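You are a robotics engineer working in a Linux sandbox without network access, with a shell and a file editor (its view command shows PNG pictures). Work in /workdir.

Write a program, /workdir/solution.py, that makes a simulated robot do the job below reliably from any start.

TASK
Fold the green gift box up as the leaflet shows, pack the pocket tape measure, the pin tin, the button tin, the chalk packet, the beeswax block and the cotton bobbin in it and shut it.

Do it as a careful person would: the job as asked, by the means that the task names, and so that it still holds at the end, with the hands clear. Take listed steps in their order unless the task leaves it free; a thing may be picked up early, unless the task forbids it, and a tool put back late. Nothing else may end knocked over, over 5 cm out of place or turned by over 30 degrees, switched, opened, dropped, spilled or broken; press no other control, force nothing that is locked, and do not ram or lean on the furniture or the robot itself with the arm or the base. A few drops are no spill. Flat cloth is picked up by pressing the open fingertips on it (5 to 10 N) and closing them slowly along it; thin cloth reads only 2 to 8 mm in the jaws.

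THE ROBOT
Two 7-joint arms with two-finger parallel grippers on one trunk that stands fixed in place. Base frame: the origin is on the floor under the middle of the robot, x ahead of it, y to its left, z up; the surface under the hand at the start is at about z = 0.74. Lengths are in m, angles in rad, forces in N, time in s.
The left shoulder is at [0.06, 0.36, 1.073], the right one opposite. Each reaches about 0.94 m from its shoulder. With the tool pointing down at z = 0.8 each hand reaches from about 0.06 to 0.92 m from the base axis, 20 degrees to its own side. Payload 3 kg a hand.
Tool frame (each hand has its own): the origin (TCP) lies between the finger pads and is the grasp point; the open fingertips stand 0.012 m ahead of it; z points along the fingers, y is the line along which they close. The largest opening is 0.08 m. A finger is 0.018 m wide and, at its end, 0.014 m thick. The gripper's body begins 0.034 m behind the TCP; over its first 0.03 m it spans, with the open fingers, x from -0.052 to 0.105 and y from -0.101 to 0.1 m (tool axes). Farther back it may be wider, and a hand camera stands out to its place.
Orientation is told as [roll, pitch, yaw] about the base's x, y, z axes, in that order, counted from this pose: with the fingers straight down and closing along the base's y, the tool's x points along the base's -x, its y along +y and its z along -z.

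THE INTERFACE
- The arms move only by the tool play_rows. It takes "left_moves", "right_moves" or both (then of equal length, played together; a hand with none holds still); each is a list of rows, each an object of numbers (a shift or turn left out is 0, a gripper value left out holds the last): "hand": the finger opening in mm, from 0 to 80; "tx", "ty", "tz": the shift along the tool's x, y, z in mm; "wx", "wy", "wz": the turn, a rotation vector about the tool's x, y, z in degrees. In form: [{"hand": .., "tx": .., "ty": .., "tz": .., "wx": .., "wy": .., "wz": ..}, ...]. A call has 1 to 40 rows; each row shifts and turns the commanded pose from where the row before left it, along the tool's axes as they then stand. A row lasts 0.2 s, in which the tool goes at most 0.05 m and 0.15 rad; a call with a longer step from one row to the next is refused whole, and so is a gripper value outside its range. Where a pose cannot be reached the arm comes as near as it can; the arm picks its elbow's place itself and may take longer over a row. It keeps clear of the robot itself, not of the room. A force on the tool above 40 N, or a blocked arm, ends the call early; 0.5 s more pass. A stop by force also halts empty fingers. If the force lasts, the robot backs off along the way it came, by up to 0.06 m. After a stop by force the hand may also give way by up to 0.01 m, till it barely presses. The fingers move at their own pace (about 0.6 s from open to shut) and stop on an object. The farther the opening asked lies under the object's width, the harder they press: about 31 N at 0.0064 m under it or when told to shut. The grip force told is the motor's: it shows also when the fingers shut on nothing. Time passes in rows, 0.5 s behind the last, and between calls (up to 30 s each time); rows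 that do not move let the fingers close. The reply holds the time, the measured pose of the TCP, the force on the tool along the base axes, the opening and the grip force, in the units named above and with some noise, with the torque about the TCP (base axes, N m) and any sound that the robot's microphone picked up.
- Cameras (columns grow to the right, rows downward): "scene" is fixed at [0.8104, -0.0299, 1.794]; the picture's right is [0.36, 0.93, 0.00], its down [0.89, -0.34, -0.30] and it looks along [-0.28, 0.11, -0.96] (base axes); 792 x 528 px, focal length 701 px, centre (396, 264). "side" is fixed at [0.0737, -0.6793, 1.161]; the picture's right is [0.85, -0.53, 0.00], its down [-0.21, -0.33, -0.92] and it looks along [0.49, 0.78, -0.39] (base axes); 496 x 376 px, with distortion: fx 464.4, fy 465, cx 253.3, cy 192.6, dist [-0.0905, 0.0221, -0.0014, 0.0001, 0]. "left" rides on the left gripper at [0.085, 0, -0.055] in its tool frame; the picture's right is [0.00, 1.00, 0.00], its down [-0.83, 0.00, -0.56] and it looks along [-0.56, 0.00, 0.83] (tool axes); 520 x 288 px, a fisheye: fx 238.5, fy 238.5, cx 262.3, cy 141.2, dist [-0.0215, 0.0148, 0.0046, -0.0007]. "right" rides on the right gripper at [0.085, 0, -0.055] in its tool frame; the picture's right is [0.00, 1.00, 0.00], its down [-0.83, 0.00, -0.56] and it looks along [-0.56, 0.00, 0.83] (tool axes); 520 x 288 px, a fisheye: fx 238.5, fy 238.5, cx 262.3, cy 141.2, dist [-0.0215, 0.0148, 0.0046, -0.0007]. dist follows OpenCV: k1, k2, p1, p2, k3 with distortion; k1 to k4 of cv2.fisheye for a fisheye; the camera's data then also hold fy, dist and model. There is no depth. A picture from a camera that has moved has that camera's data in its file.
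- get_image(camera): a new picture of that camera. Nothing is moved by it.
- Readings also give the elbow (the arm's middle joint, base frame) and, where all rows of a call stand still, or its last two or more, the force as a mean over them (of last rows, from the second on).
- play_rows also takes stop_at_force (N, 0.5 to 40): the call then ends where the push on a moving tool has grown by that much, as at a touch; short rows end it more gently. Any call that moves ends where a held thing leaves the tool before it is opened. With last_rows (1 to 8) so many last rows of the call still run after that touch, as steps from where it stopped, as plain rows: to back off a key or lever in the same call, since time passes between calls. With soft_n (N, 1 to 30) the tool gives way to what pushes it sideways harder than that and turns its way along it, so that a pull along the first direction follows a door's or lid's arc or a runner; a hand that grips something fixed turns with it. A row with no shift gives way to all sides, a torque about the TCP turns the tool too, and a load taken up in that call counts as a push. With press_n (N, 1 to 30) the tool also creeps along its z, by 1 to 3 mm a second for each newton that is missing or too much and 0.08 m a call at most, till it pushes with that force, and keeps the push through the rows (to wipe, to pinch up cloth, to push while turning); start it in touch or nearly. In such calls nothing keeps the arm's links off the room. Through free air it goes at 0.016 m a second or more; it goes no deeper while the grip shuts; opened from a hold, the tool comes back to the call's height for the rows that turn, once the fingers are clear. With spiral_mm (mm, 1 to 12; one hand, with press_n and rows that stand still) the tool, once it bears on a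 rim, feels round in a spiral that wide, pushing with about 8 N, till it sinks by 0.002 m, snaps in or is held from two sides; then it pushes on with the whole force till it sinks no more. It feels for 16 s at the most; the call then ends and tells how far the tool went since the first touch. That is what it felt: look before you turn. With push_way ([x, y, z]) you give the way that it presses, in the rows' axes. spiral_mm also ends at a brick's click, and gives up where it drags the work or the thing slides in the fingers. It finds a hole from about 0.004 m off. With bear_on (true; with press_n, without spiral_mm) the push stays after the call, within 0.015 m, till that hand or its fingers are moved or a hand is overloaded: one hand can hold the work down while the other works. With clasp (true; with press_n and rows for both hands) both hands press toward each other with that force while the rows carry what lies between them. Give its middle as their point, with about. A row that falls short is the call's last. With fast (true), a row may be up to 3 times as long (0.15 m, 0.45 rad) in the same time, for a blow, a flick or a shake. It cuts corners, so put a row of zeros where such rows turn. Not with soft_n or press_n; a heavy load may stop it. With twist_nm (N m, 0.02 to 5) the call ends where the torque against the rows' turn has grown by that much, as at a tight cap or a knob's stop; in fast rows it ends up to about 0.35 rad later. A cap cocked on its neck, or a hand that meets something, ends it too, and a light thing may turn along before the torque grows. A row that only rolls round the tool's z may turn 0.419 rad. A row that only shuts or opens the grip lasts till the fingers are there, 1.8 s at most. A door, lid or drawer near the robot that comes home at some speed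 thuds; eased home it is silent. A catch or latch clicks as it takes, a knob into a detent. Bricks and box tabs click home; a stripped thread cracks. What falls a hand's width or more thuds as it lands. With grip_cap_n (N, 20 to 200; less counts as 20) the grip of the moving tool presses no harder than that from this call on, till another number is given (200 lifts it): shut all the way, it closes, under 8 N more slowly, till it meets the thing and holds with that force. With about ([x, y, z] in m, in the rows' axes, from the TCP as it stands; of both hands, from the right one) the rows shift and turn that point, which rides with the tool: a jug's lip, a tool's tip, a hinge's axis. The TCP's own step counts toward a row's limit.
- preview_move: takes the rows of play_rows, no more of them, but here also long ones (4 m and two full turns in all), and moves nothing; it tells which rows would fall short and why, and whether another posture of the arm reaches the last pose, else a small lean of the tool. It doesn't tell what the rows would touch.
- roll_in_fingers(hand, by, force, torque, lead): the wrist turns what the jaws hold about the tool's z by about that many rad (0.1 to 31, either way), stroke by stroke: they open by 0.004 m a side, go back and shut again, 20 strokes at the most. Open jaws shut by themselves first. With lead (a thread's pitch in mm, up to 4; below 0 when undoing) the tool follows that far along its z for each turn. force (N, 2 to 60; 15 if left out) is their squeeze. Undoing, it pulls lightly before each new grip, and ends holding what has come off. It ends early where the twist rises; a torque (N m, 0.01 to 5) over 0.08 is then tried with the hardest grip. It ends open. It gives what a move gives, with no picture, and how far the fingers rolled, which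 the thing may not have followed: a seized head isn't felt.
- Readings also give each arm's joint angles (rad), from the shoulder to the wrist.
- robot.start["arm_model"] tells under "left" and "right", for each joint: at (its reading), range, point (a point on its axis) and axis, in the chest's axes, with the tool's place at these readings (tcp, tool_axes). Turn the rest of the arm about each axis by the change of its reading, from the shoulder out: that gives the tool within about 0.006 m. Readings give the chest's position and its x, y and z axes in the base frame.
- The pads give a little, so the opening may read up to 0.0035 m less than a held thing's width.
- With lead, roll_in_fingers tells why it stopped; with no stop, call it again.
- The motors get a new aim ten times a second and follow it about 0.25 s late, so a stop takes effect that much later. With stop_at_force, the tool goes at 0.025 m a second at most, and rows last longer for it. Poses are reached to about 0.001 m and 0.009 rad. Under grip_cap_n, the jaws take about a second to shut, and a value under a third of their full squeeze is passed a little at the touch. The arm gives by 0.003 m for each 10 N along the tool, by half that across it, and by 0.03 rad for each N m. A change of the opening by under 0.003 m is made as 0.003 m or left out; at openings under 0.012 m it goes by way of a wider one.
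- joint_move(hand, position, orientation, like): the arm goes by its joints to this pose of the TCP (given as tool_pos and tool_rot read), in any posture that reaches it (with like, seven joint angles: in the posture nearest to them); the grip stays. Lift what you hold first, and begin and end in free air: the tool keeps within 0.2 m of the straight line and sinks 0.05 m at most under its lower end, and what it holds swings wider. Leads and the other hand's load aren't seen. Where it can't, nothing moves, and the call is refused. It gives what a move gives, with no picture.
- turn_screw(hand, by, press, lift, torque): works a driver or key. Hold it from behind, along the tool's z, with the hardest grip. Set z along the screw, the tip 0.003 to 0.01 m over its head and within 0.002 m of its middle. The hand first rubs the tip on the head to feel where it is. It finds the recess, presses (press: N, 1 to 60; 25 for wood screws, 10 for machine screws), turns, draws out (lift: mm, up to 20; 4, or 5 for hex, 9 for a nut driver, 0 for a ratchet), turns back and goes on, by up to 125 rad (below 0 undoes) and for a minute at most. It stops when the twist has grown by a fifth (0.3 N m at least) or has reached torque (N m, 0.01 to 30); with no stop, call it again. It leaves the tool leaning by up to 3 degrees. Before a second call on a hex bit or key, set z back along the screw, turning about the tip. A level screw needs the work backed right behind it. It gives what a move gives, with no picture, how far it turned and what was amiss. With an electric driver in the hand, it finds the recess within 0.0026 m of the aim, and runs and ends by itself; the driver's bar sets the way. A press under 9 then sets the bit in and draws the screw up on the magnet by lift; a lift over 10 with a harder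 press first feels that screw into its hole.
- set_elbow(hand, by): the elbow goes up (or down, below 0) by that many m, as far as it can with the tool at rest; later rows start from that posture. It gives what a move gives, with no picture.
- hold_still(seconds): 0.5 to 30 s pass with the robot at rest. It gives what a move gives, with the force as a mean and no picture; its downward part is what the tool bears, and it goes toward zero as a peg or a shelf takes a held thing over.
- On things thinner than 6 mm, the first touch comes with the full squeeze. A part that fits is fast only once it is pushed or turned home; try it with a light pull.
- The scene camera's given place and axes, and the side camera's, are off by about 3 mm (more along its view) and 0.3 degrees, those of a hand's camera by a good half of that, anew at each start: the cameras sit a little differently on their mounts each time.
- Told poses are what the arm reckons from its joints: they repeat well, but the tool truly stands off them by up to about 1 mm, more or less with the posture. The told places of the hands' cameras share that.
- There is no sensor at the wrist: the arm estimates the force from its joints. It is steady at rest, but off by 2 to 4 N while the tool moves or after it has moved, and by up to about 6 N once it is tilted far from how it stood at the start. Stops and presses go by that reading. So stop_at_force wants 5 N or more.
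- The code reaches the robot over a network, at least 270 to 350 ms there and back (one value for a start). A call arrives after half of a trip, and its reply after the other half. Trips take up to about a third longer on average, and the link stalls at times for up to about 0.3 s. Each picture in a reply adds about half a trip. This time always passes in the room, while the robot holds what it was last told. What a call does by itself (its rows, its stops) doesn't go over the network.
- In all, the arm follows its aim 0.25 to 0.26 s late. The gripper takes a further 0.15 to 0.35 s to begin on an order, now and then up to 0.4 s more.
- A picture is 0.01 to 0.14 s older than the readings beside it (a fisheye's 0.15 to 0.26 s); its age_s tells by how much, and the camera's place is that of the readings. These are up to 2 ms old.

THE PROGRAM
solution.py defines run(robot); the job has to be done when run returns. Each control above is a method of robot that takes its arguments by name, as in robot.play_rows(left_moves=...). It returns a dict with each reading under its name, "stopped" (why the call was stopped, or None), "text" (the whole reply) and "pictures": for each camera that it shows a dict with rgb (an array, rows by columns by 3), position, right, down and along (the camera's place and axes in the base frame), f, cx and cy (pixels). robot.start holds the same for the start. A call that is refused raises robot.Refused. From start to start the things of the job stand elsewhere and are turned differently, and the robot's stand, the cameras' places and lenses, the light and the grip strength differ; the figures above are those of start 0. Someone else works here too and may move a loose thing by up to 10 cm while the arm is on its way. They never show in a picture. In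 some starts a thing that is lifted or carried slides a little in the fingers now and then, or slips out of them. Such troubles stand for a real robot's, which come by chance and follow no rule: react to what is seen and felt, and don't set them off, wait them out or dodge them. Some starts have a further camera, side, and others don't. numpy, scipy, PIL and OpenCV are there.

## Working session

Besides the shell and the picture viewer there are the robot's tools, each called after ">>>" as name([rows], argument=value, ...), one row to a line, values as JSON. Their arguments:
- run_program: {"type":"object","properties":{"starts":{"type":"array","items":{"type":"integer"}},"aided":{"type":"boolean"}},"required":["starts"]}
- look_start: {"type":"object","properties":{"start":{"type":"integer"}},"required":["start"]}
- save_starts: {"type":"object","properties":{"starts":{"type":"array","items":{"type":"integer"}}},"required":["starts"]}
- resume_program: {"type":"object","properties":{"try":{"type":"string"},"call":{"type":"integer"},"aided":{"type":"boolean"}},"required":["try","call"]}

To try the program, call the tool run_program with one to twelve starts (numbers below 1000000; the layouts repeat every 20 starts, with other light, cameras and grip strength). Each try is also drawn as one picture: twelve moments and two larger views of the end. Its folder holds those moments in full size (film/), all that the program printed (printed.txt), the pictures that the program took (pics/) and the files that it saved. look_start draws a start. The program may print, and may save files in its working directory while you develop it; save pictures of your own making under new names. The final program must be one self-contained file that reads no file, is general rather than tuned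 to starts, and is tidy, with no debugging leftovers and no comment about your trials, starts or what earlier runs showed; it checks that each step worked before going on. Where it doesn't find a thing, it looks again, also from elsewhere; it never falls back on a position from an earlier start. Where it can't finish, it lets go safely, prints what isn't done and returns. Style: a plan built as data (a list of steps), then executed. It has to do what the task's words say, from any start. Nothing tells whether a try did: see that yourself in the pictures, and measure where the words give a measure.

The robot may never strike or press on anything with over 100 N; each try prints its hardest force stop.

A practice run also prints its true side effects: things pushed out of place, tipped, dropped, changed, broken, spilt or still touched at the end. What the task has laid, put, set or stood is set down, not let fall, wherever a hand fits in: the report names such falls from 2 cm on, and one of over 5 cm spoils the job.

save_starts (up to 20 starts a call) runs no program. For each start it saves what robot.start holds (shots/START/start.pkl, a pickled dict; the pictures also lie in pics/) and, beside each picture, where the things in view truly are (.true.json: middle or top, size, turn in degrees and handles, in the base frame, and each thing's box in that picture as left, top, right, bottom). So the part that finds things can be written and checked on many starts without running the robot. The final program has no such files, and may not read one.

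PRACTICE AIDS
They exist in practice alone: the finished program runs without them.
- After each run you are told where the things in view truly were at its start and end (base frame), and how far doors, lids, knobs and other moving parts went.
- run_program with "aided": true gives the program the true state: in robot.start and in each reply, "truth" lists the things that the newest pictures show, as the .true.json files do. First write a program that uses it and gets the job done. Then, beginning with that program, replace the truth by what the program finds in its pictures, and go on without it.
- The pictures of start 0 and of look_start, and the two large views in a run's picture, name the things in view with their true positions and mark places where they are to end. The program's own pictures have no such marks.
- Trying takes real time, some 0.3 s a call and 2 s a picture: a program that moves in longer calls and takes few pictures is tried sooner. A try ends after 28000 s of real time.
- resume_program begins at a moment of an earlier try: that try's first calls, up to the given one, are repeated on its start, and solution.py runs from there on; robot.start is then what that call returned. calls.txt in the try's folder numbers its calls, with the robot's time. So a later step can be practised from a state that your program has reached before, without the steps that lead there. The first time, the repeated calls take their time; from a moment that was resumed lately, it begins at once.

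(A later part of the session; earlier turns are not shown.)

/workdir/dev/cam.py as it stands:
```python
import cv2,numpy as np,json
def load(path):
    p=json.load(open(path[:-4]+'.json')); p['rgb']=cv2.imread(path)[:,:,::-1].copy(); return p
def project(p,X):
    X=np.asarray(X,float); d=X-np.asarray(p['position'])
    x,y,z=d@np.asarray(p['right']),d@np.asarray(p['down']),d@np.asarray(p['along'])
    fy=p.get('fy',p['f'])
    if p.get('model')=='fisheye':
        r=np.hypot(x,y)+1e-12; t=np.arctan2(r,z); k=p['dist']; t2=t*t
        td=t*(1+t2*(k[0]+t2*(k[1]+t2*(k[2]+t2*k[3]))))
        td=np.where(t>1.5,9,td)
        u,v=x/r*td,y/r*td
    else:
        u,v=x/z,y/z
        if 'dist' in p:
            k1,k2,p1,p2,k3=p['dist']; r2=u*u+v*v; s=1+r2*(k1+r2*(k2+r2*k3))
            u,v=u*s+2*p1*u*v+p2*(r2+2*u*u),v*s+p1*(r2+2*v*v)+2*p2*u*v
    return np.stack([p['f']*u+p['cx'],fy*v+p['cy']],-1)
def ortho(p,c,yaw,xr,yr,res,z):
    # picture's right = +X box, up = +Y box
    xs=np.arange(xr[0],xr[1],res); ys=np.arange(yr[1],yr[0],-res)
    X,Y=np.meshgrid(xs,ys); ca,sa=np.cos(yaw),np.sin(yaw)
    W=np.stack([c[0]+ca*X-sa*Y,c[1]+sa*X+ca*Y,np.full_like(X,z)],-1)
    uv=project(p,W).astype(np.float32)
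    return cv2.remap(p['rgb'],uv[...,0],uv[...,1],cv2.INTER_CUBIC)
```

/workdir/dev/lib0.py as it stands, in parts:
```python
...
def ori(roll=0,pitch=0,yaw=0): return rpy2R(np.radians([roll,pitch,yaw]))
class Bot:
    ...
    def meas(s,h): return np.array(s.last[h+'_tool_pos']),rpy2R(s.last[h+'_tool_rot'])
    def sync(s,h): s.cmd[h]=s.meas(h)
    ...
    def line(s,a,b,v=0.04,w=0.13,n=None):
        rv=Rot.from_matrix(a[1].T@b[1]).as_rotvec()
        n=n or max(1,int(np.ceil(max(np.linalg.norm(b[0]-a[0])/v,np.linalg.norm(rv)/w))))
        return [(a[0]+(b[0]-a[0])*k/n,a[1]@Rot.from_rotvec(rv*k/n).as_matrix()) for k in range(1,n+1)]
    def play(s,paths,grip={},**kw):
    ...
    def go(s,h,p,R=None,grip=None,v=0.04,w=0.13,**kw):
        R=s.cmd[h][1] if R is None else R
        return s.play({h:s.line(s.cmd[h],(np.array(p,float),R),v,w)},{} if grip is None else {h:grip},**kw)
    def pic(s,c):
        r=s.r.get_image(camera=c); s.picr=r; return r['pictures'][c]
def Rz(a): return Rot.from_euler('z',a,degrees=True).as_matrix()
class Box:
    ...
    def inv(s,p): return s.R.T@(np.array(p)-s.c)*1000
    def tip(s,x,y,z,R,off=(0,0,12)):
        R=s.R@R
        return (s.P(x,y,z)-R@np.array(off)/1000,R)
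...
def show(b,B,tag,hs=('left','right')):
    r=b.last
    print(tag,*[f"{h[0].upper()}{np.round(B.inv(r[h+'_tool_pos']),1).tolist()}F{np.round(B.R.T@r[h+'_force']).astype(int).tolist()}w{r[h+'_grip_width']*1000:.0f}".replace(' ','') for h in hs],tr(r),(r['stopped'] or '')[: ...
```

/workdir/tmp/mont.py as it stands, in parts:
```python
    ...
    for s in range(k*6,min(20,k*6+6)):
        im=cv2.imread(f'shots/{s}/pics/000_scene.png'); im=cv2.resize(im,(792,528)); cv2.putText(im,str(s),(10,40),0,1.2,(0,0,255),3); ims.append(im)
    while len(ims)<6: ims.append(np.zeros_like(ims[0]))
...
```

```bash
cd /workdir; cat >> dev/lib0.py <<'E'
def T(r,n):
    for t in r['truth']:
        if t['name']==('green gift box '+n).strip(): return t
def ang(r,n):
    t=T(r,n); return t['now'] if t else np.nan
def Ry(a): return Rot.from_euler('y',a,degrees=True).as_matrix()
def Rx(a): return Rot.from_euler('x',a,degrees=True).as_matrix()
E
cat > dev/e5.py <<'E'
def run(robot):
    b=Bot(robot); h='left'
    B=Box([0.576,0.108],1.0)
    RL=ori()
    b.go(h,*B.tip(-150,400,150,RL),grip=0)
    b.go(h,*B.tip(-150,400,4,RL))
    b.go(h,*B.tip(-150,400,-3,RL),v=0.001); show(b,B,'table',[h])
    b.go(h,*B.tip(-150,380,-3,RL),v=0.002); show(b,B,'drag',[h])
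    b.go(h,*B.tip(-150,380,40,RL))
    b.go(h,*B.tip(0,50,8,RL))
    b.go(h,*B.tip(0,50,-3,RL),v=0.001); show(b,B,'card',[h])
    b.go(h,*B.tip(0,60,-3,RL),v=0.002); show(b,B,'drag',[h])
    b.go(h,*B.tip(0,50,-3,RL),v=0.002); show(b,B,'drag',[h])
    b.go(h,*B.tip(0,50,60,RL),grip=66)
    t=T(b.last,''); B=Box(t['centre'],t['yaw'])
    RL=ori(0,0,-90)   # tool y -> +X
    def pose(xi,z,w,roll):
        R=Ry(roll)@RL
        return B.tip(xi,0,z,R,(0,w/2+14,12))
    b.go(h,*pose(-66,30,66,0)); b.go(h,*pose(-66,6,66,-1))
    b.go(h,*pose(-66,-4,66,-1),v=0.001); show(b,B,'press',[h])
    for w in (63,60,57):
        b.play({h:[b.cmd[h]]*2},{h:w}); show(b,B,f'w{w} g{b.last[h+"_grasp_force"]}',[h])
    xi=-66-4.5
    for ro in (3,6,10,15,20,25,30,35):
        if ro in(10,20,30): 
            w-=3; xi-=1.5
        b.go(h,*pose(xi,-4,w,ro),w=0.03,grip=w); show(b,B,f'ro{ro} g{b.last[h+"_grasp_force"]} {b.last[h+"_wrist_torque"]}',[h])
    b.pic('side')
    b.play({h:[b.cmd[h]]*2},{h:80}); show(b,B,'open',[h])
    b.go(h,*B.tip(-100,0,80,RL))
    b.last=robot.hold_still(seconds=5); show(b,B,'5s',[h])
E
cat dev/lib0.py dev/e5.py > solution.py
```

```text
(no output)
```

>>> run_program(starts=[2], aided=true)

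```text
start 2: the program ran to its end; ended at 58 s after 28 calls; force stops 0; side effects: none; picture: runs/010_start2/film.png
truly, at the start (base frame, m): green gift box middle [0.576, 0.108, 0.741], turned 1.0 degrees; pocket tape measure middle [0.693, -0.276, 0.749], turned 45.0 degrees; green gift box inside top [0.576, 0.11, 0.743], turned 1.0 degrees; pin tin middle [0.445, -0.156, 0.748], turned 139.0 degrees; button tin middle [0.591, -0.237, 0.749], turned -126.0 degrees; chalk packet middle [0.522, -0.208, 0.748], turned -87.0 degrees; beeswax block middle [0.703, -0.094, 0.749], turned -169.0 degrees; cotton bobbin middle [0.497, -0.316, 0.749], turned -149.0 degrees; green gift box back wall middle [0.575, 0.215, 0.741], turned to -0.0 degrees (shut 90.0, open 0.0); green gift box right side middle [0.693, 0.109, 0.741], turned to 0.0 degrees (shut 90.0, open 0.0); green gift box right back ear middle [0.692, 0.216, 0.741], turned to 0.0 degrees (shut 90.0, open 0.0); green gift box left side middle [0.46, 0.107, 0.741], turned to 0.0 degrees (shut 90.0, open 0.0); green gift box left back ear middle [0.459, 0.213, 0.741], turned to 0.0 degrees (shut 90.0, open 0.0); leaflet middle [0.844, 0.187, 0.873], turned -79.0 degrees; green gift box front wall middle [0.578, 0.001, 0.741], turned to -0.0 degrees (shut 90.0, open 0.0); green gift box lid middle [0.574, 0.316, 0.741], turned to 0.0 degrees (shut 90.0, open 0.0)
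truly, at the end (base frame, m): green gift box middle [0.593, 0.109, 0.741], turned 2.0 degrees; pocket tape measure middle [0.693, -0.276, 0.749], turned 45.0 degrees; green gift box inside top [0.593, 0.111, 0.743], turned 2.0 degrees; pin tin middle [0.445, -0.156, 0.748], turned 139.0 degrees; button tin middle [0.591, -0.237, 0.749], turned -126.0 degrees; chalk packet middle [0.522, -0.208, 0.748], turned -87.0 degrees; beeswax block middle [0.703, -0.094, 0.749], turned -169.0 degrees; cotton bobbin middle [0.497, -0.316, 0.749], turned -149.0 degrees; green gift box left side middle [0.476, 0.106, 0.742], turned to 0.0 degrees (shut 90.0, open 0.0); green gift box left back ear middle [0.474, 0.212, 0.742], turned to 0.1 degrees (shut 90.0, open 0.0); green gift box left front ear middle [0.479, -0.002, 0.742], turned to 0.0 degrees (shut 90.0, open 0.0); green gift box back wall middle [0.59, 0.216, 0.741], turned to -0.0 degrees (shut 90.0, open 0.0); green gift box front wall middle [0.596, 0.002, 0.742], turned to 0.1 degrees (shut 90.0, open 0.0); green gift box wall top middle [0.597, -0.026, 0.742], turned to 0.0 degrees (shut 90.0, open 0.0); green gift box inner wall middle [0.597, -0.054, 0.742], turned to 0.0 degrees (shut 90.0, open 0.0); green gift box left lid wing middle [0.481, 0.318, 0.742], turned to 0.0 degrees (shut 90.0, open 0.0)
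truly, parts that move: green gift box back wall turns from 90 (shut) to 0 (open) degrees: -0 at the start, -0 to -0 on the way, -0 at the end; green gift box right side turns from 90 (shut) to 0 (open) degrees: 0 at the start, 0 to 0 on the way, 0 at the end; green gift box right back ear turns from 90 (shut) to 0 (open) degrees: 0 at the start, 0 to 0 on the way, 0 at the end; green gift box left side turns from 90 (shut) to 0 (open) degrees: 0 at the start, 0 to 8.7 on the way, 0 at the end; green gift box left back ear turns from 90 (shut) to 0 (open) degrees: 0 at the start, 0 to 0.1 on the way, 0.1 at the end; green gift box front wall turns from 90 (shut) to 0 (open) degrees: -0 at the start, -0 to 0.1 on the way, 0.1 at the end; green gift box lid turns from 90 (shut) to 0 (open) degrees: 0 at the start, 0 to 0 on the way, -0 at the end; green gift box lid flap turns from 90 (shut) to 0 (open) degrees: 0 at the start, 0 to 0 on the way, 0 at the end
table L[-150.3,399.8,12.4]F[-1,-1,10]w0 box[576, 108, 741]y1t0 
drag L[-149.7,382.5,12.3]F[-2,6,8]w0 box[576, 108, 741]y1t0 
card L[-0.2,50.1,15.1]F[-6,1,15]w0 box[577, 108, 741]y1t0 
drag L[1.0,56.7,15.1]F[-1,-6,13]w0 box[578, 114, 741]y0t0 
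drag L[1.7,51.7,15.3]F[-3,5,17]w0 box[579, 110, 741]y1t0 
press L[-112.6,0.3,13.8]F[-2,2,15]w66 box[579, 109, 741]y1t0 
w63 g0.1 L[-111.6,0.0,13.6]F[0,2,15]w62 box[578, 109, 741]y1t0 
w60 g7.2 L[-111.4,-0.1,13.7]F[-1,3,15]w62 box[578, 109, 741]y1t0 
w57 g8.7 L[-112.3,-0.2,13.7]F[-4,2,17]w60 box[578, 109, 741]y1t0 
ro3 g9.1 [0.16, -0.29, 0.0] L[-111.2,-0.2,15.9]F[-3,2,13]w60 box[578, 109, 741]y1t0 LS=5 
ro6 g8.0 [0.35, -0.5, 0.18] L[-110.5,-0.1,18.0]F[-3,1,12]w60 box[578, 109, 741]y1t0 LS=9 
ro10 g0.1 [0.27, -0.14, 0.2] L[-109.6,-0.1,20.0]F[-2,2,12]w53 box[579, 109, 741]y1t0 
ro15 g0.0 [0.15, -0.28, 0.1] L[-107.7,-0.5,23.6]F[-3,1,12]w53 box[579, 109, 741]y1t0 
ro20 g0.1 [0.06, -0.34, 0.07] L[-104.7,-0.5,26.1]F[0,0,12]w49 box[579, 109, 741]y1t0 
ro25 g0.2 [-0.06, -0.35, -0.01] L[-103.0,-0.5,28.9]F[-3,1,14]w50 box[579, 109, 741]y1t0 
ro30 g0.0 [-0.06, -0.37, 0.04] L[-99.6,-0.4,30.5]F[-1,0,12]w46 box[578, 109, 741]y1t0 
ro35 g0.1 [0.14, -0.31, 0.06] L[-96.7,-0.6,32.9]F[0,1,13]w46 box[578, 109, 741]y1t0 
open L[-96.8,-2.4,40.3]F[-6,0,19]w77 box[591, 108, 741]y1t0 
5s L[-99.8,-0.1,91.9]F[1,0,0]w80 box[593, 109, 741]y2t0
```

```bash
cd /workdir; cat > dev/e6.py <<'E'
def run(robot):
    b=Bot(robot); h='left'
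    RL=ori(0,0,-90)   # tool y -> +X
    def pose(xi,z,w,roll,pitch=0,yaw=0):
        R=Ry(roll)@Rz(yaw)@Rx(pitch)@RL
        return B.tip(xi,0,z,R,(-9,w/2+14,12))
    def log():
        r=b.last; f=B.R.T@r[h+'_force']
        return f"{ang(r,'left side'):.1f}(w{r[h+'_grip_width']*1000:.1f} g{r[h+'_grasp_force']:.0f} N{f[2]:.0f})"
    b.pic('scene'); b.last={**b.last,'truth':b.picr['truth']}
    for mode in ('plain','walk'):
        t=T(b.last,''); B=Box(t['centre'],t['yaw'])
        w=72; xi=-62
        yaw=0 if mode=='plain' else -12
        b.go(h,*pose(xi,40,w,0,0,yaw),grip=w); b.go(h,*pose(xi,6,w,-2,0,yaw))
        b.go(h,*pose(xi,-6,w,-2,0,yaw),v=0.001); o=[mode,log()]
        for w in range(69,45,-3):
            b.play({h:[b.cmd[h]]*2},{h:w}); o.append(log())
            if b.last[h+'_grasp_force']>12: break
        xi-=(72-w)/2
        print(*o); o=[]
        pitch=0
        if mode=='walk':
            for pitch in (5,10,15,20):
                b.go(h,*pose(xi,-6,w,-2,pitch,yaw),w=0.03); o+=[f'p{pitch}:',log()]
            for yaw in (-6,0):
                b.go(h,*pose(xi,-6,w,-2,pitch,yaw),w=0.03); o+=[f'y{yaw}:',log()]
        for ro in (0,2,4,6,8,10,13,16,20,25,30):
            b.go(h,*pose(xi,-6,w,ro,pitch,yaw),w=0.03); o+=[f'r{ro}:',log()]
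            if b.last[h+'_grasp_force']<2: break
            if b.last[h+'_grasp_force']<10:
                w-=3; xi-=1.5
                b.play({h:[b.cmd[h]]*2},{h:w}); o+=['c',log()]
        print(*o)
        b.pic('side')
        b.play({h:[b.cmd[h]]*2},{h:w+10})
        b.go(h,b.cmd[h][0]+[0,0,0.05])
        b.last=robot.hold_still(seconds=2); show(b,B,'rest',[h])
        if ang(b.last,'left side')>3: break
E
cat dev/lib0.py dev/e6.py > solution.py; python3 - <<'E'
import sys; sys.path.insert(0,'dev')
from lib0 import *
RL=ori(0,0,-90)
for yaw,p in((-12,0),(-12,15)):
    R=Rz(yaw)@Rx(p)@RL
    print([np.round(R@np.array(v),1) for v in ((9,-30,12),(-9,-30,12))])
E
```

```text
[array([-27.5,  15. , -12. ]), array([-31.2,  -2.6, -12. ])]
[array([-26.9,  17.8,  -9.3]), array([-30.5,   0.8, -13.9])]
```

>>> run_program(starts=[2], aided=true)

```text
start 2: the program ran to its end; ended at 51 s after 26 calls; force stops 0; side effects: none; picture: runs/011_start2/film.png
truly, at the start (base frame, m): green gift box middle [0.576, 0.108, 0.741], turned 1.0 degrees; pocket tape measure middle [0.693, -0.276, 0.749], turned 45.0 degrees; green gift box inside top [0.576, 0.11, 0.743], turned 1.0 degrees; pin tin middle [0.445, -0.156, 0.748], turned 139.0 degrees; button tin middle [0.591, -0.237, 0.749], turned -126.0 degrees; chalk packet middle [0.522, -0.208, 0.748], turned -87.0 degrees; beeswax block middle [0.703, -0.094, 0.749], turned -169.0 degrees; cotton bobbin middle [0.497, -0.316, 0.749], turned -149.0 degrees; green gift box back wall middle [0.575, 0.215, 0.741], turned to -0.0 degrees (shut 90.0, open 0.0); green gift box right side middle [0.693, 0.109, 0.741], turned to 0.0 degrees (shut 90.0, open 0.0); green gift box right back ear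 middle [0.692, 0.216, 0.741], turned to 0.0 degrees (shut 90.0, open 0.0); green gift box left side middle [0.46, 0.107, 0.741], turned to 0.0 degrees (shut 90.0, open 0.0); green gift box left back ear middle [0.459, 0.213, 0.741], turned to 0.0 degrees (shut 90.0, open 0.0); leaflet middle [0.844, 0.187, 0.873], turned -79.0 degrees; green gift box front wall middle [0.578, 0.001, 0.741], turned to -0.0 degrees (shut 90.0, open 0.0); green gift box lid middle [0.574, 0.316, 0.741], turned to 0.0 degrees (shut 90.0, open 0.0)
truly, at the end (base frame, m): green gift box middle [0.584, 0.107, 0.741], turned 1.0 degrees; pocket tape measure middle [0.693, -0.276, 0.749], turned 45.0 degrees; green gift box inside top [0.584, 0.109, 0.743], turned 1.0 degrees; pin tin middle [0.445, -0.156, 0.748], turned 139.0 degrees; button tin middle [0.591, -0.237, 0.749], turned -126.0 degrees; chalk packet middle [0.522, -0.208, 0.748], turned -87.0 degrees; beeswax block middle [0.703, -0.094, 0.749], turned -169.0 degrees; cotton bobbin middle [0.497, -0.316, 0.749], turned -149.0 degrees; green gift box left side middle [0.467, 0.106, 0.743], turned to 3.5 degrees (shut 90.0, open 0.0); green gift box left back ear middle [0.466, 0.212, 0.743], turned to 0.0 degrees (shut 90.0, open 0.0); green gift box left front ear middle [0.469, -0.002, 0.743], turned to -0.0 degrees (shut 90.0, open 0.0); green gift box back wall middle [0.582, 0.214, 0.742], turned to 0.0 degrees (shut 90.0, open 0.0); green gift box front wall middle [0.585, 0.001, 0.742], turned to 0.1 degrees (shut 90.0, open 0.0); green gift box wall top middle [0.586, -0.028, 0.742], turned to -0.0 degrees (shut 90.0, open 0.0); green gift box left lid wing middle [0.474, 0.317, 0.742], turned to 0.0 degrees (shut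 90.0, open 0.0); green gift box inner wall middle [0.586, -0.056, 0.742], turned to -0.0 degrees (shut 90.0, open 0.0)
truly, parts that move: green gift box back wall turns from 90 (shut) to 0 (open) degrees: -0 at the start, -0 to -0 on the way, 0 at the end; green gift box right side turns from 90 (shut) to 0 (open) degrees: 0 at the start, 0 to 0 on the way, 0 at the end; green gift box right back ear turns from 90 (shut) to 0 (open) degrees: 0 at the start, 0 to 0 on the way, 0 at the end; green gift box left side turns from 90 (shut) to 0 (open) degrees: 0 at the start, 0 to 19.4 on the way, 3.5 at the end; green gift box left back ear turns from 90 (shut) to 0 (open) degrees: 0 at the start, 0 to 0 on the way, 0 at the end; green gift box front wall turns from 90 (shut) to 0 (open) degrees: -0 at the start, -0 to 0.1 on the way, 0.1 at the end; green gift box lid turns from 90 (shut) to 0 (open) degrees: 0 at the start, 0 to 0 on the way, 0 at the end; green gift box left front ear turns from 90 (shut) to 0 (open) degrees: -0 at the start, -0 to -0 on the way, -0 at the end
plain 0.0(w71.8 g0 N24) 0.0(w68.3 g0 N23) 0.0(w67.3 g6 N24) -0.0(w64.3 g3 N22) 0.0(w63.1 g8 N22) 0.1(w60.3 g9 N24) 0.1(w58.7 g13 N24)
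r0: 0.8(w55.9 g5 N18) c 0.9(w55.6 g14 N17) r2: 2.9(w52.0 g3 N17) c 2.9(w51.9 g11 N16) r4: 5.2(w51.7 g11 N17) r6: 7.3(w51.7 g11 N16) r8: 9.5(w51.7 g11 N16) r10: 11.8(w51.6 g11 N15) r13: 15.8(w51.3 g10 N15) r16: 19.4(w51.0 g8 N17) c 3.5(w44.2 g0 N14) r20: 3.5(w44.2 g0 N15)
rest L[-105.4,9.0,68.8]F[0,0,0]w55 box[584, 107, 741]y1t0 LS=4
```

```bash
cd /workdir; cat > tmp/maps.py <<'E'
import sys; sys.path.insert(0,'dev')
from cam import *
out=[]
for s in range(20):
    p=load(f'shots/{s}/pics/000_scene.png')
    im=ortho(p,[0,0],-np.pi/2,(-0.75,0.5),(0.15,1.1),0.0032,0.74).copy()
    f=lambda x,y:(int((0.75-y)/0.0032),int((1.1-x)/0.0032))
    for x in (0.3,0.5,0.7,0.9): cv2.line(im,f(x,0.75),f(x,-0.5),(255,255,0),1)
    for y in (-0.2,0,0.2,0.4): cv2.line(im,f(0.15,y),f(1.1,y),(255,255,0) if y else (255,0,0),1)
    cv2.putText(im,str(s),(5,25),0,0.8,(255,0,0),2); out.append(im)
cv2.imwrite('tmp/a.jpg',np.vstack([np.hstack(out[i:i+5]) for i in range(0,20,5)])[:,:,::-1])
E
python3 tmp/maps.py
```

```text
(no output)
```

View /workdir/tmp/a.jpg

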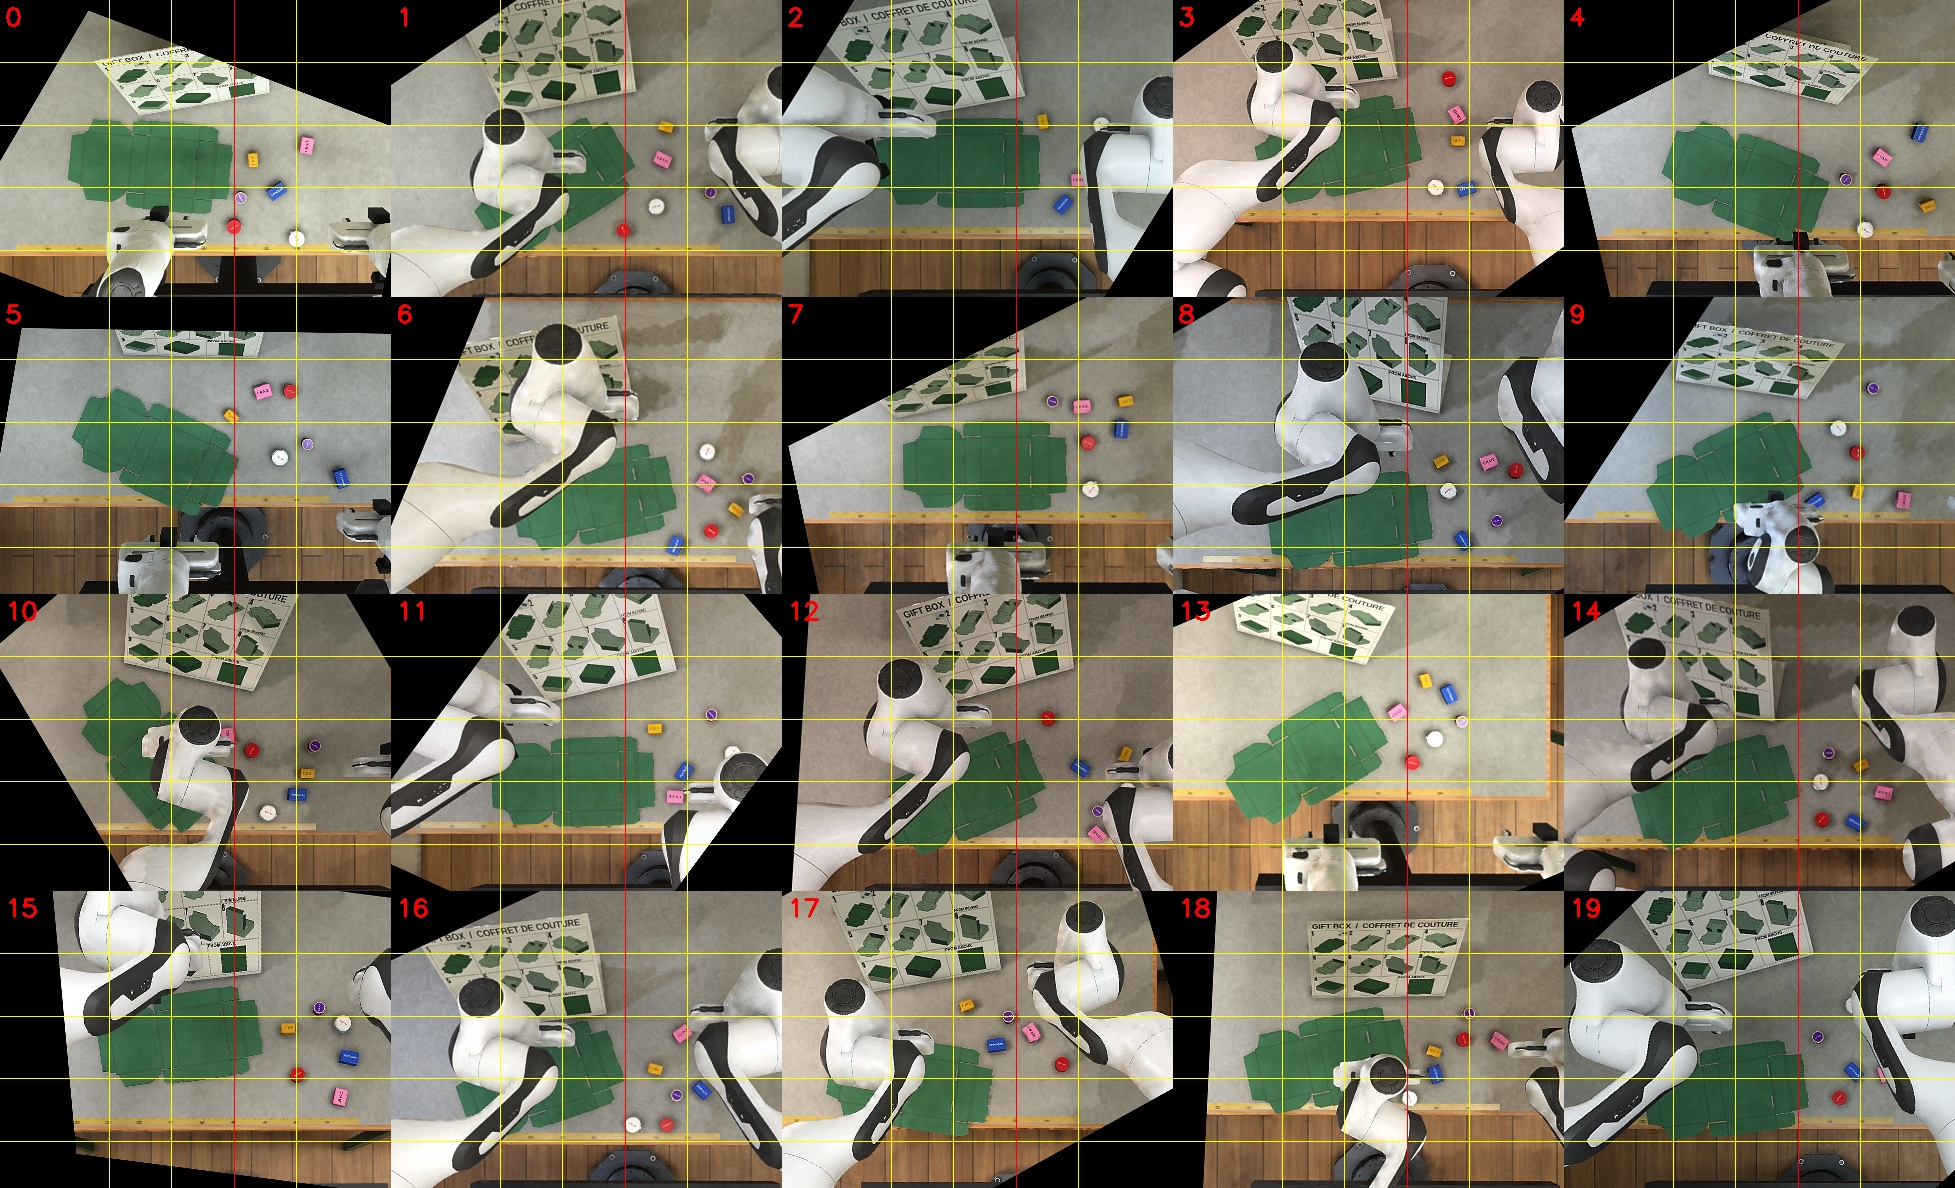

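```bash
cd /workdir; cat > dev/e7.py <<'E'
def run(robot):
    b=Bot(robot); h='left'
    RL=ori(0,0,-90)   # tool y -> +X
    def pose(d,z,w,roll):
        return B.tip(-91.5+d,0,z,Ry(roll)@RL,(0,w/2+14,12))
    def log():
        r=b.last; f=B.R.T@r[h+'_force']
        return f"{ang(r,'left side'):.1f}(w{r[h+'_grip_width']*1000:.1f} g{r[h+'_grasp_force']:.0f} N{f[2]:.0f})"
    def E(a):
        a=np.radians(a); return np.array([-50*np.cos(a)-1.5*np.sin(a),1.5+50*np.sin(a)-1.5*np.cos(a)])
    b.pic('scene'); b.last={**b.last,'truth':b.picr['truth']}
    t=T(b.last,''); B=Box(t['centre'],t['yaw'])
    w=58; d=15+3
    b.go(h,*pose(d,40,w,0),grip=w); b.go(h,*pose(d,6,w,-1))
    b.go(h,*pose(d,-8,w,-1),v=0.001); o=[log()]
    for w in range(52,35,-3):
        b.play({h:[b.cmd[h]]*2},{h:w}); o.append(log())
        if b.last[h+'_grasp_force']>11: break
    w=b.last[h+'_grip_width']*1000; d-=(58-w)/2
    for ro in (3,8,13,17,20):
        b.go(h,*pose(d,-8,w,ro),w=0.03); o+=[f'r{ro}:',log()]
    b.go(h,*pose(d,4,w,ro),v=0.003); o+=['up',log()]
    b.play({h:[b.cmd[h]]*2},{h:80})
    b.go(h,b.cmd[h][0]+[0,0,0.03]); o+=['rest',log()]
    print(*o); show(b,B,'rest',[h])
    t=T(b.last,''); B=Box(t['centre'],t['yaw']); a0=ang(b.last,'left side')
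    d=41; w=80; o=[]
    b.go(h,*pose(d,30,w,-1)); b.go(h,*pose(d,6,w,-1))
    b.go(h,*pose(d,-8,w,-1),v=0.001); o=[log()]
    for c in range(74,50,-3):
        b.play({h:[b.cmd[h]]*2},{h:c}); o.append(log())
        if b.last[h+'_grasp_force']>8: break
    w=b.last[h+'_grip_width']*1000; dd=d-(80-w)/2; d=w+14+E(a0)[0]
    I=np.array([d,1.2]); h0=E(a0)[1]-1.2
    A=np.arange(a0,125,0.25); V=np.array([E(a)-I for a in A]); D=np.hypot(*V.T)
    RO=np.minimum(35,np.degrees(np.arctan2(V[:,1],-V[:,0])-np.arcsin(h0/D)))
    W=-V[:,0]*np.cos(np.radians(RO))+V[:,1]*np.sin(np.radians(RO))-14
    print(*o,'d',d); o=[]
    while True:
        w-=3; c-=3
        if b.last[h+'_grasp_force']<3: pass
        k=np.argmin(abs(W-w))
        b.go(h,*pose(dd,-8,w,RO[k]),w=0.04,grip=c); o+=[f'a{A[k]:.0f} r{RO[k]:.0f} w{w:.0f}:',log(),'\n']
        if A[k]>106 or b.last['stopped']: break
    print(*o); show(b,B,'end',[h])
    b.pic('side')
    b.go(h,*pose(dd,4,w,RO[k]),v=0.003)
    b.play({h:[b.cmd[h]]*2},{h:80})
    b.go(h,b.cmd[h][0]+[0,0,0.06]); show(b,B,'rest',[h])
    b.last=robot.hold_still(seconds=10); show(b,B,'rest',[h])
E
cat dev/lib0.py dev/e7.py > solution.py
```

```text
(no output)
```

>>> run_program(starts=[2], aided=true)

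```text
start 2: the program ran to its end; ended at 59 s after 25 calls; force stops 1, the hardest at 40 N; side effects: none; picture: runs/012_start2/film.png
truly, at the start (base frame, m): green gift box middle [0.576, 0.108, 0.741], turned 1.0 degrees; pocket tape measure middle [0.693, -0.276, 0.749], turned 45.0 degrees; green gift box inside top [0.576, 0.11, 0.743], turned 1.0 degrees; pin tin middle [0.445, -0.156, 0.748], turned 139.0 degrees; button tin middle [0.591, -0.237, 0.749], turned -126.0 degrees; chalk packet middle [0.522, -0.208, 0.748], turned -87.0 degrees; beeswax block middle [0.703, -0.094, 0.749], turned -169.0 degrees; cotton bobbin middle [0.497, -0.316, 0.749], turned -149.0 degrees; green gift box back wall middle [0.575, 0.215, 0.741], turned to -0.0 degrees (shut 90.0, open 0.0); green gift box right side middle [0.693, 0.109, 0.741], turned to 0.0 degrees (shut 90.0, open 0.0); green gift box right back ear middle [0.692, 0.216, 0.741], turned to 0.0 degrees (shut 90.0, open 0.0); green gift box left side middle [0.46, 0.107, 0.741], turned to 0.0 degrees (shut 90.0, open 0.0); green gift box left back ear middle [0.459, 0.213, 0.741], turned to 0.0 degrees (shut 90.0, open 0.0); leaflet middle [0.844, 0.187, 0.873], turned -79.0 degrees; green gift box front wall middle [0.578, 0.001, 0.741], turned to -0.0 degrees (shut 90.0, open 0.0); green gift box lid middle [0.574, 0.316, 0.741], turned to 0.0 degrees (shut 90.0, open 0.0)
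truly, at the end (base frame, m): green gift box middle [0.598, 0.11, 0.742], turned 3.0 degrees; pocket tape measure middle [0.693, -0.276, 0.749], turned 45.0 degrees; green gift box inside top [0.598, 0.112, 0.743], turned 3.0 degrees; pin tin middle [0.445, -0.156, 0.748], turned 139.0 degrees; button tin middle [0.591, -0.237, 0.749], turned -126.0 degrees; chalk packet middle [0.522, -0.208, 0.748], turned -87.0 degrees; beeswax block middle [0.703, -0.094, 0.749], turned -169.0 degrees; cotton bobbin middle [0.497, -0.316, 0.749], turned -149.0 degrees; green gift box left side middle [0.482, 0.104, 0.745], turned to 9.1 degrees (shut 90.0, open 0.0); green gift box left back ear middle [0.477, 0.211, 0.745], turned to 0.0 degrees (shut 90.0, open 0.0); green gift box left front ear middle [0.487, -0.003, 0.745], turned to -0.0 degrees (shut 90.0, open 0.0); green gift box back wall middle [0.593, 0.217, 0.742], turned to 0.0 degrees (shut 90.0, open 0.0); green gift box front wall middle [0.603, 0.004, 0.742], turned to 0.0 degrees (shut 90.0, open 0.0); green gift box wall top middle [0.605, -0.025, 0.742], turned to 0.0 degrees (shut 90.0, open 0.0); green gift box inner wall middle [0.606, -0.053, 0.742], turned to 0.0 degrees (shut 90.0, open 0.0); green gift box left lid wing middle [0.481, 0.316, 0.742], turned to 0.0 degrees (shut 90.0, open 0.0)
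truly, parts that move: green gift box back wall turns from 90 (shut) to 0 (open) degrees: -0 at the start, -0 to -0 on the way, 0 at the end; green gift box right side turns from 90 (shut) to 0 (open) degrees: 0 at the start, 0 to 0 on the way, 0 at the end; green gift box right back ear turns from 90 (shut) to 0 (open) degrees: 0 at the start, 0 to 0 on the way, 0 at the end; green gift box left side turns from 90 (shut) to 0 (open) degrees: 0 at the start, 0 to 25.3 on the way, 9.1 at the end; green gift box left back ear turns from 90 (shut) to 0 (open) degrees: 0 at the start, 0 to 0 on the way, 0 at the end; green gift box front wall turns from 90 (shut) to 0 (open) degrees: -0 at the start, -0 to -0 on the way, 0 at the end; green gift box lid turns from 90 (shut) to 0 (open) degrees: 0 at the start, 0 to 0 on the way, 0 at the end; green gift box left front ear turns from 90 (shut) to 0 (open) degrees: -0 at the start, -0 to -0 on the way, -0 at the end
0.0(w57.4 g0 N25) -0.0(w53.6 g4 N24) -0.0(w53.4 g12 N24) r3: 4.3(w53.2 g11 N21) r8: 9.6(w53.1 g10 N18) r13: 15.8(w52.6 g10 N17) r17: 20.9(w52.2 g8 N18) r20: 25.3(w51.7 g7 N17) up 7.0(w49.3 g0 N1) rest 7.0(w80.0 g0 N1)
rest L[-109.9,0.1,60.3]F[0,0,1]w80 box[580, 107, 742]y1t0 LS=7 
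7.0(w79.5 g0 N23) 6.7(w75.1 g5 N21) 6.7(w75.0 g11 N22) d 39.18988840282618
a32 r14 w72: 9.1(w75.1 g0 N0) 

end L[-102.7,-0.8,15.2]F[0,-1,0]w75 box[596, 110, 742]y3t0 LS=9 stopped in row 3 (left hand): the force on the tool passed its limit a
rest L[-98.3,0.5,87.4]F[0,0,1]w80 box[598, 110, 742]y3t0 LS=9 
rest L[-98.0,0.4,87.2]F[0,0,0]w80 box[598, 110, 742]y3t0 LS=9
```

```bash
cd /workdir; sed -n 15,25p runs/012_start2/calls.txt; python3 - <<'E'
s=open('dev/e7.py').read()
i=s.index("    b.pic('scene')"); j=s.index("    t=T(b.last,''); B=Box(t['centre'],t['yaw']); a0")
s=s[:i]+s[j:]
s=s.replace("-8,w","-6,w")
s=s.replace("""        b.go(h,*pose(dd,-6,w,RO[k]),w=0.04,grip=c); o+=[f'a{A[k]:.0f} r{RO[k]:.0f} w{w:.0f}:',log(),'\\n']
""","""        n=int((RO[k]-ro)/3)+1
        for i in range(1,n+1):
            b.go(h,*pose(dd,-6,w+3-3*i/n,ro+(RO[k]-ro)*i/n),w=0.02,grip=c if i==n//2+1 else None); o+=[log()]
            if b.last['stopped']: print(b.last['text']); break
        ro=RO[k]; o+=[f'<-a{A[k]:.0f} r{RO[k]:.0f} w{w:.0f}','\\n']
""").replace("    while True:","    ro=-1\n    while True:")
open('dev/e7b.py','w').write(s)
E
cat dev/lib0.py dev/e7b.py > solution.py
```

```text
15 29.2 s play_rows
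16 30.3 s play_rows
17 34.1 s play_rows
18 35.7 s play_rows
19 41.8 s play_rows
20 43.0 s play_rows
21 43.4 s get_image
22 45.3 s play_rows
23 46.8 s play_rows
24 48.1 s play_rows
25 59.0 s hold_still
```

>>> resume_program(try="012_start2", call=14, aided=true)

```text
start 2: the program ran to its end; ended at 56 s after 12 calls; force stops 1, the hardest at 40 N; side effects: none; picture: runs/013_start2/film.png
truly, at the start (base frame, m): green gift box middle [0.576, 0.108, 0.741], turned 1.0 degrees; pocket tape measure middle [0.693, -0.276, 0.749], turned 45.0 degrees; green gift box inside top [0.576, 0.11, 0.743], turned 1.0 degrees; pin tin middle [0.445, -0.156, 0.748], turned 139.0 degrees; button tin middle [0.591, -0.237, 0.749], turned -126.0 degrees; chalk packet middle [0.522, -0.208, 0.748], turned -87.0 degrees; beeswax block middle [0.703, -0.094, 0.749], turned -169.0 degrees; cotton bobbin middle [0.497, -0.316, 0.749], turned -149.0 degrees; green gift box back wall middle [0.575, 0.215, 0.741], turned to -0.0 degrees (shut 90.0, open 0.0); green gift box right side middle [0.693, 0.109, 0.741], turned to 0.0 degrees (shut 90.0, open 0.0); green gift box right back ear middle [0.692, 0.216, 0.741], turned to 0.0 degrees (shut 90.0, open 0.0); green gift box left side middle [0.46, 0.107, 0.741], turned to 0.0 degrees (shut 90.0, open 0.0); green gift box left back ear middle [0.459, 0.213, 0.741], turned to 0.0 degrees (shut 90.0, open 0.0); leaflet middle [0.844, 0.187, 0.873], turned -79.0 degrees; green gift box front wall middle [0.578, 0.001, 0.741], turned to -0.0 degrees (shut 90.0, open 0.0); green gift box lid middle [0.574, 0.316, 0.741], turned to 0.0 degrees (shut 90.0, open 0.0)
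truly, at the end (base frame, m): green gift box middle [0.588, 0.107, 0.742], turned 1.0 degrees; pocket tape measure middle [0.693, -0.276, 0.749], turned 45.0 degrees; green gift box inside top [0.588, 0.109, 0.743], turned 1.0 degrees; pin tin middle [0.445, -0.156, 0.748], turned 139.0 degrees; button tin middle [0.591, -0.237, 0.749], turned -126.0 degrees; chalk packet middle [0.522, -0.208, 0.748], turned -87.0 degrees; beeswax block middle [0.703, -0.094, 0.749], turned -169.0 degrees; cotton bobbin middle [0.497, -0.316, 0.749], turned -149.0 degrees; green gift box left side middle [0.471, 0.105, 0.745], turned to 9.1 degrees (shut 90.0, open 0.0); green gift box left back ear middle [0.469, 0.211, 0.745], turned to 0.0 degrees (shut 90.0, open 0.0); green gift box left front ear middle [0.474, -0.003, 0.745], turned to 0.0 degrees (shut 90.0, open 0.0); green gift box back wall middle [0.585, 0.214, 0.742], turned to 0.0 degrees (shut 90.0, open 0.0); green gift box front wall middle [0.59, 0.001, 0.742], turned to 0.0 degrees (shut 90.0, open 0.0); green gift box wall top middle [0.59, -0.028, 0.742], turned to 0.0 degrees (shut 90.0, open 0.0); green gift box inner wall middle [0.591, -0.056, 0.742], turned to 0.0 degrees (shut 90.0, open 0.0); green gift box left lid wing middle [0.477, 0.317, 0.742], turned to 0.0 degrees (shut 90.0, open 0.0)
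truly, parts that move: green gift box back wall turns from 90 (shut) to 0 (open) degrees: -0 at the start, -0 to -0 on the way, 0 at the end; green gift box right side turns from 90 (shut) to 0 (open) degrees: 0 at the start, 0 to 0 on the way, 0 at the end; green gift box right back ear turns from 90 (shut) to 0 (open) degrees: 0 at the start, 0 to 0 on the way, 0 at the end; green gift box left side turns from 90 (shut) to 0 (open) degrees: 0 at the start, 0 to 25.3 on the way, 9.1 at the end; green gift box left back ear turns from 90 (shut) to 0 (open) degrees: 0 at the start, 0 to 0 on the way, 0 at the end; green gift box front wall turns from 90 (shut) to 0 (open) degrees: -0 at the start, -0 to -0 on the way, 0 at the end; green gift box lid turns from 90 (shut) to 0 (open) degrees: 0 at the start, 0 to 0 on the way, 0 at the end; green gift box left front ear turns from 90 (shut) to 0 (open) degrees: -0 at the start, -0 to -0 on the way, 0 at the end
7.0(w79.6 g0 N21) 6.8(w74.5 g3 N20) 6.8(w73.6 g8 N19) d 37.78988840282617
time: 40.0
left_tool_pos: [0.4786, 0.1042, 0.7562]
left_tool_rot: [-0.017, -0.003, -1.552]
left_force: [1.2, -0.5, 0.7]
left_wrist_torque: [0.22, 0.14, 0.13]
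left_grip_width: 0.0733
left_grasp_force: 0.1
left_joint angles: [0.243, 0.515, 0.244, 2.363, -0.365, 0.307, -0.745]
left_elbow: [0.2742, 0.2872, 1.308]
right_tool_pos: [0.576, -0.3878, 0.9999]
right_tool_rot: [0.0, 0.0, 0.0]
right_force: [-1.0, 0.8, 0.3]
right_wrist_torque: [-0.04, -0.23, 0.0]
right_grip_width: 0.08
right_grasp_force: 0.1
right_joint angles: [-0.037, -0.003, -0.017, 2.271, 0.0, 0.876, -0.054]
right_elbow: [0.1411, -0.3639, 1.3892]
left joints allow a turn about the tool's z of: [3.491, -3.84]
chest position: [-0.0, 0.0001, 1.0729]
chest axes: [[1.0, 0.0, 0.0001], [0.0, 1.0, 0.0], [-0.0001, 0.0, 1.0]]
stops so far: 1, the hardest at 40 N
stopped in row 3 (left hand): the force on the tool passed its limit at 40 N (the readings are from after the stop); the commanded pose is now the measured one
9.9(w73.5 g7 N18) 9.1(w73.3 g0 N1) <-a33 r15 w71 

end L[-101.4,-1.0,16.2]F[1,-1,1]w73 box[586, 107, 741]y1t0 LS=9 stopped in row 3 (left hand): the force on the tool passed its limit a
rest L[-98.6,-0.1,87.3]F[0,-1,0]w80 box[588, 107, 742]y1t0 LS=9 
rest L[-98.5,0.0,87.6]F[0,-1,0]w80 box[588, 107, 742]y1t0 LS=9
```

```bash
cd /workdir; cat > dev/e8.py <<'E'
def run(robot):
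    b=Bot(robot); h='left'
    def pose(d,z,w,roll):
        return B.tip(-91.5+d,0,z,Ry(roll)@RL,(0,w/2+14,12))
    def log():
        r=b.last; f=B.R.T@r[h+'_force']; p,R=b.meas(h)
        c=B.inv(p+R@np.array([0,r[h+'_grip_width']*500+14,12])/1000)
        ro=np.degrees(np.arcsin(-(B.R.T@R)[2,1]))
        return f"[r{ro:.1f} z{c[2]:.1f} N{f[2]:.0f} x{f[0]:.0f}{' STOP' if r['stopped'] else ''}]"
    RL=ori(0,0,-90)
    for d,z,w in ((41+70,-6,74),(41+70,-3,74),(41+70,-6,30),(41,-6,80)):
        b.sync(h)
        t=T(b.last,''); B=Box(t['centre'],t['yaw'])
        b.go(h,*pose(d,20,w,-1),grip=w); b.go(h,*pose(d,5,w,-1))
        b.go(h,*pose(d,z,w,-1),v=0.001); o=[(d,z,w),log()]
        for ro in (1,2,3,4,5,6,8,11,15,20):
            b.go(h,*pose(d,z,w,ro),w=0.02); o.append(log())
            if b.last['stopped']: break
        print(*o)
        b.go(h,b.cmd[h][0]+[0,0,0.02])
E
cat dev/lib0.py dev/e8.py > solution.py
```

```text
(no output)
```

>>> resume_program(try="012_start2", call=14, aided=true)

```text
start 2: the program ran to its end; ended at 104 s after 56 calls; force stops 0; side effects: none; picture: runs/014_start2/film.png
truly, at the start (base frame, m): green gift box middle [0.576, 0.108, 0.741], turned 1.0 degrees; pocket tape measure middle [0.693, -0.276, 0.749], turned 45.0 degrees; green gift box inside top [0.576, 0.11, 0.743], turned 1.0 degrees; pin tin middle [0.445, -0.156, 0.748], turned 139.0 degrees; button tin middle [0.591, -0.237, 0.749], turned -126.0 degrees; chalk packet middle [0.522, -0.208, 0.748], turned -87.0 degrees; beeswax block middle [0.703, -0.094, 0.749], turned -169.0 degrees; cotton bobbin middle [0.497, -0.316, 0.749], turned -149.0 degrees; green gift box back wall middle [0.575, 0.215, 0.741], turned to -0.0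 degrees (shut 90.0, open 0.0); green gift box right side middle [0.693, 0.109, 0.741], turned to 0.0 degrees (shut 90.0, open 0.0); green gift box right back ear middle [0.692, 0.216, 0.741], turned to 0.0 degrees (shut 90.0, open 0.0); green gift box left side middle [0.46, 0.107, 0.741], turned to 0.0 degrees (shut 90.0, open 0.0); green gift box left back ear middle [0.459, 0.213, 0.741], turned to 0.0 degrees (shut 90.0, open 0.0); leaflet middle [0.844, 0.187, 0.873], turned -79.0 degrees; green gift box front wall middle [0.578, 0.001, 0.741], turned to -0.0 degrees (shut 90.0, open 0.0); green gift box lid middle [0.574, 0.316, 0.741], turned to 0.0 degrees (shut 90.0, open 0.0)
truly, at the end (base frame, m): green gift box middle [0.583, 0.106, 0.742], turned 1.0 degrees; pocket tape measure middle [0.693, -0.276, 0.749], turned 45.0 degrees; green gift box inside top [0.583, 0.108, 0.743], turned 1.0 degrees; pin tin middle [0.445, -0.156, 0.748], turned 139.0 degrees; button tin middle [0.591, -0.237, 0.749], turned -126.0 degrees; chalk packet middle [0.522, -0.208, 0.748], turned -87.0 degrees; beeswax block middle [0.703, -0.094, 0.749], turned -169.0 degrees; cotton bobbin middle [0.497, -0.316, 0.749], turned -149.0 degrees; green gift box left side middle [0.466, 0.105, 0.745], turned to 7.0 degrees (shut 90.0, open 0.0); green gift box left back ear middle [0.465, 0.211, 0.745], turned to 0.0 degrees (shut 90.0, open 0.0); green gift box left front ear middle [0.467, -0.002, 0.745], turned to 0.0 degrees (shut 90.0, open 0.0); green gift box back wall middle [0.581, 0.213, 0.741], turned to -0.0 degrees (shut 90.0, open 0.0); green gift box front wall middle [0.584, 0.0, 0.742], turned to 0.0 degrees (shut 90.0, open 0.0); green gift box wall top middle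 [0.584, -0.029, 0.742], turned to -0.0 degrees (shut 90.0, open 0.0); green gift box inner wall middle [0.584, -0.057, 0.742], turned to -0.0 degrees (shut 90.0, open 0.0); green gift box left lid wing middle [0.474, 0.317, 0.742], turned to 0.0 degrees (shut 90.0, open 0.0)
truly, parts that move: green gift box back wall turns from 90 (shut) to 0 (open) degrees: -0 at the start, -0 to -0 on the way, -0 at the end; green gift box right side turns from 90 (shut) to 0 (open) degrees: 0 at the start, 0 to 0 on the way, 0 at the end; green gift box right back ear turns from 90 (shut) to 0 (open) degrees: 0 at the start, 0 to 0.1 on the way, 0.1 at the end; green gift box left side turns from 90 (shut) to 0 (open) degrees: 0 at the start, 0 to 7 on the way, 7 at the end; green gift box left back ear turns from 90 (shut) to 0 (open) degrees: 0 at the start, 0 to 0 on the way, 0 at the end; green gift box front wall turns from 90 (shut) to 0 (open) degrees: -0 at the start, -0 to -0 on the way, 0 at the end; green gift box lid turns from 90 (shut) to 0 (open) degrees: 0 at the start, 0 to 0 on the way, 0 at the end; green gift box left front ear turns from 90 (shut) to 0 (open) degrees: 0 at the start, 0 to 0 on the way, 0 at the end
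(111, -6, 74) [r-0.1 z3.1 N24 x-6] [r0.1 z3.0 N19 x-4] [r0.7 z2.8 N17 x-5] [r1.8 z2.6 N15 x-3] [r2.6 z2.5 N16 x-3] [r3.7 z2.6 N14 x-3] [r4.8 z2.0 N15 x-3] [r6.6 z1.9 N14 x-2] [r9.9 z1.7 N15 x-3] [r14.1 z1.9 N12 x-3] [r19.0 z1.5 N14 x-3]
(111, -3, 74) [r-0.1 z3.1 N18 x-4] [r0.1 z3.1 N11 x-3] [r0.9 z2.9 N14 x-3] [r1.9 z2.6 N13 x-3] [r2.7 z2.7 N11 x-2] [r4.0 z2.5 N10 x-2] [r4.8 z2.3 N9 x-1] [r6.9 z2.3 N10 x-1] [r10.0 z2.3 N9 x-1] [r14.2 z2.3 N10 x1] [r19.0 z2.2 N10 x0]
(111, -6, 30) [r-0.5 z3.4 N21 x-3] [r0.5 z2.9 N18 x-4] [r1.4 z2.8 N19 x-4] [r2.2 z2.5 N19 x-6] [r3.1 z2.4 N16 x-3] [r4.1 z2.3 N16 x-4] [r5.1 z2.2 N15 x-2] [r7.1 z1.9 N16 x-3] [r10.1 z1.6 N16 x-4] [r14.4 z1.5 N16 x-1] [r19.2 z1.7 N18 x-2]
(41, -6, 80) [r-1.6 z3.4 N19 x-5] [r-0.3 z3.1 N17 x-6] [r0.7 z2.9 N19 x-6] [r1.7 z2.6 N15 x-3] [r2.8 z2.3 N15 x-4] [r3.8 z2.4 N17 x-5] [r4.5 z2.4 N16 x-4] [r6.6 z1.9 N16 x-3] [r9.8 z1.8 N16 x-3] [r13.6 z1.7 N16 x-3] [r18.5 z1.5 N16 x-3]
```

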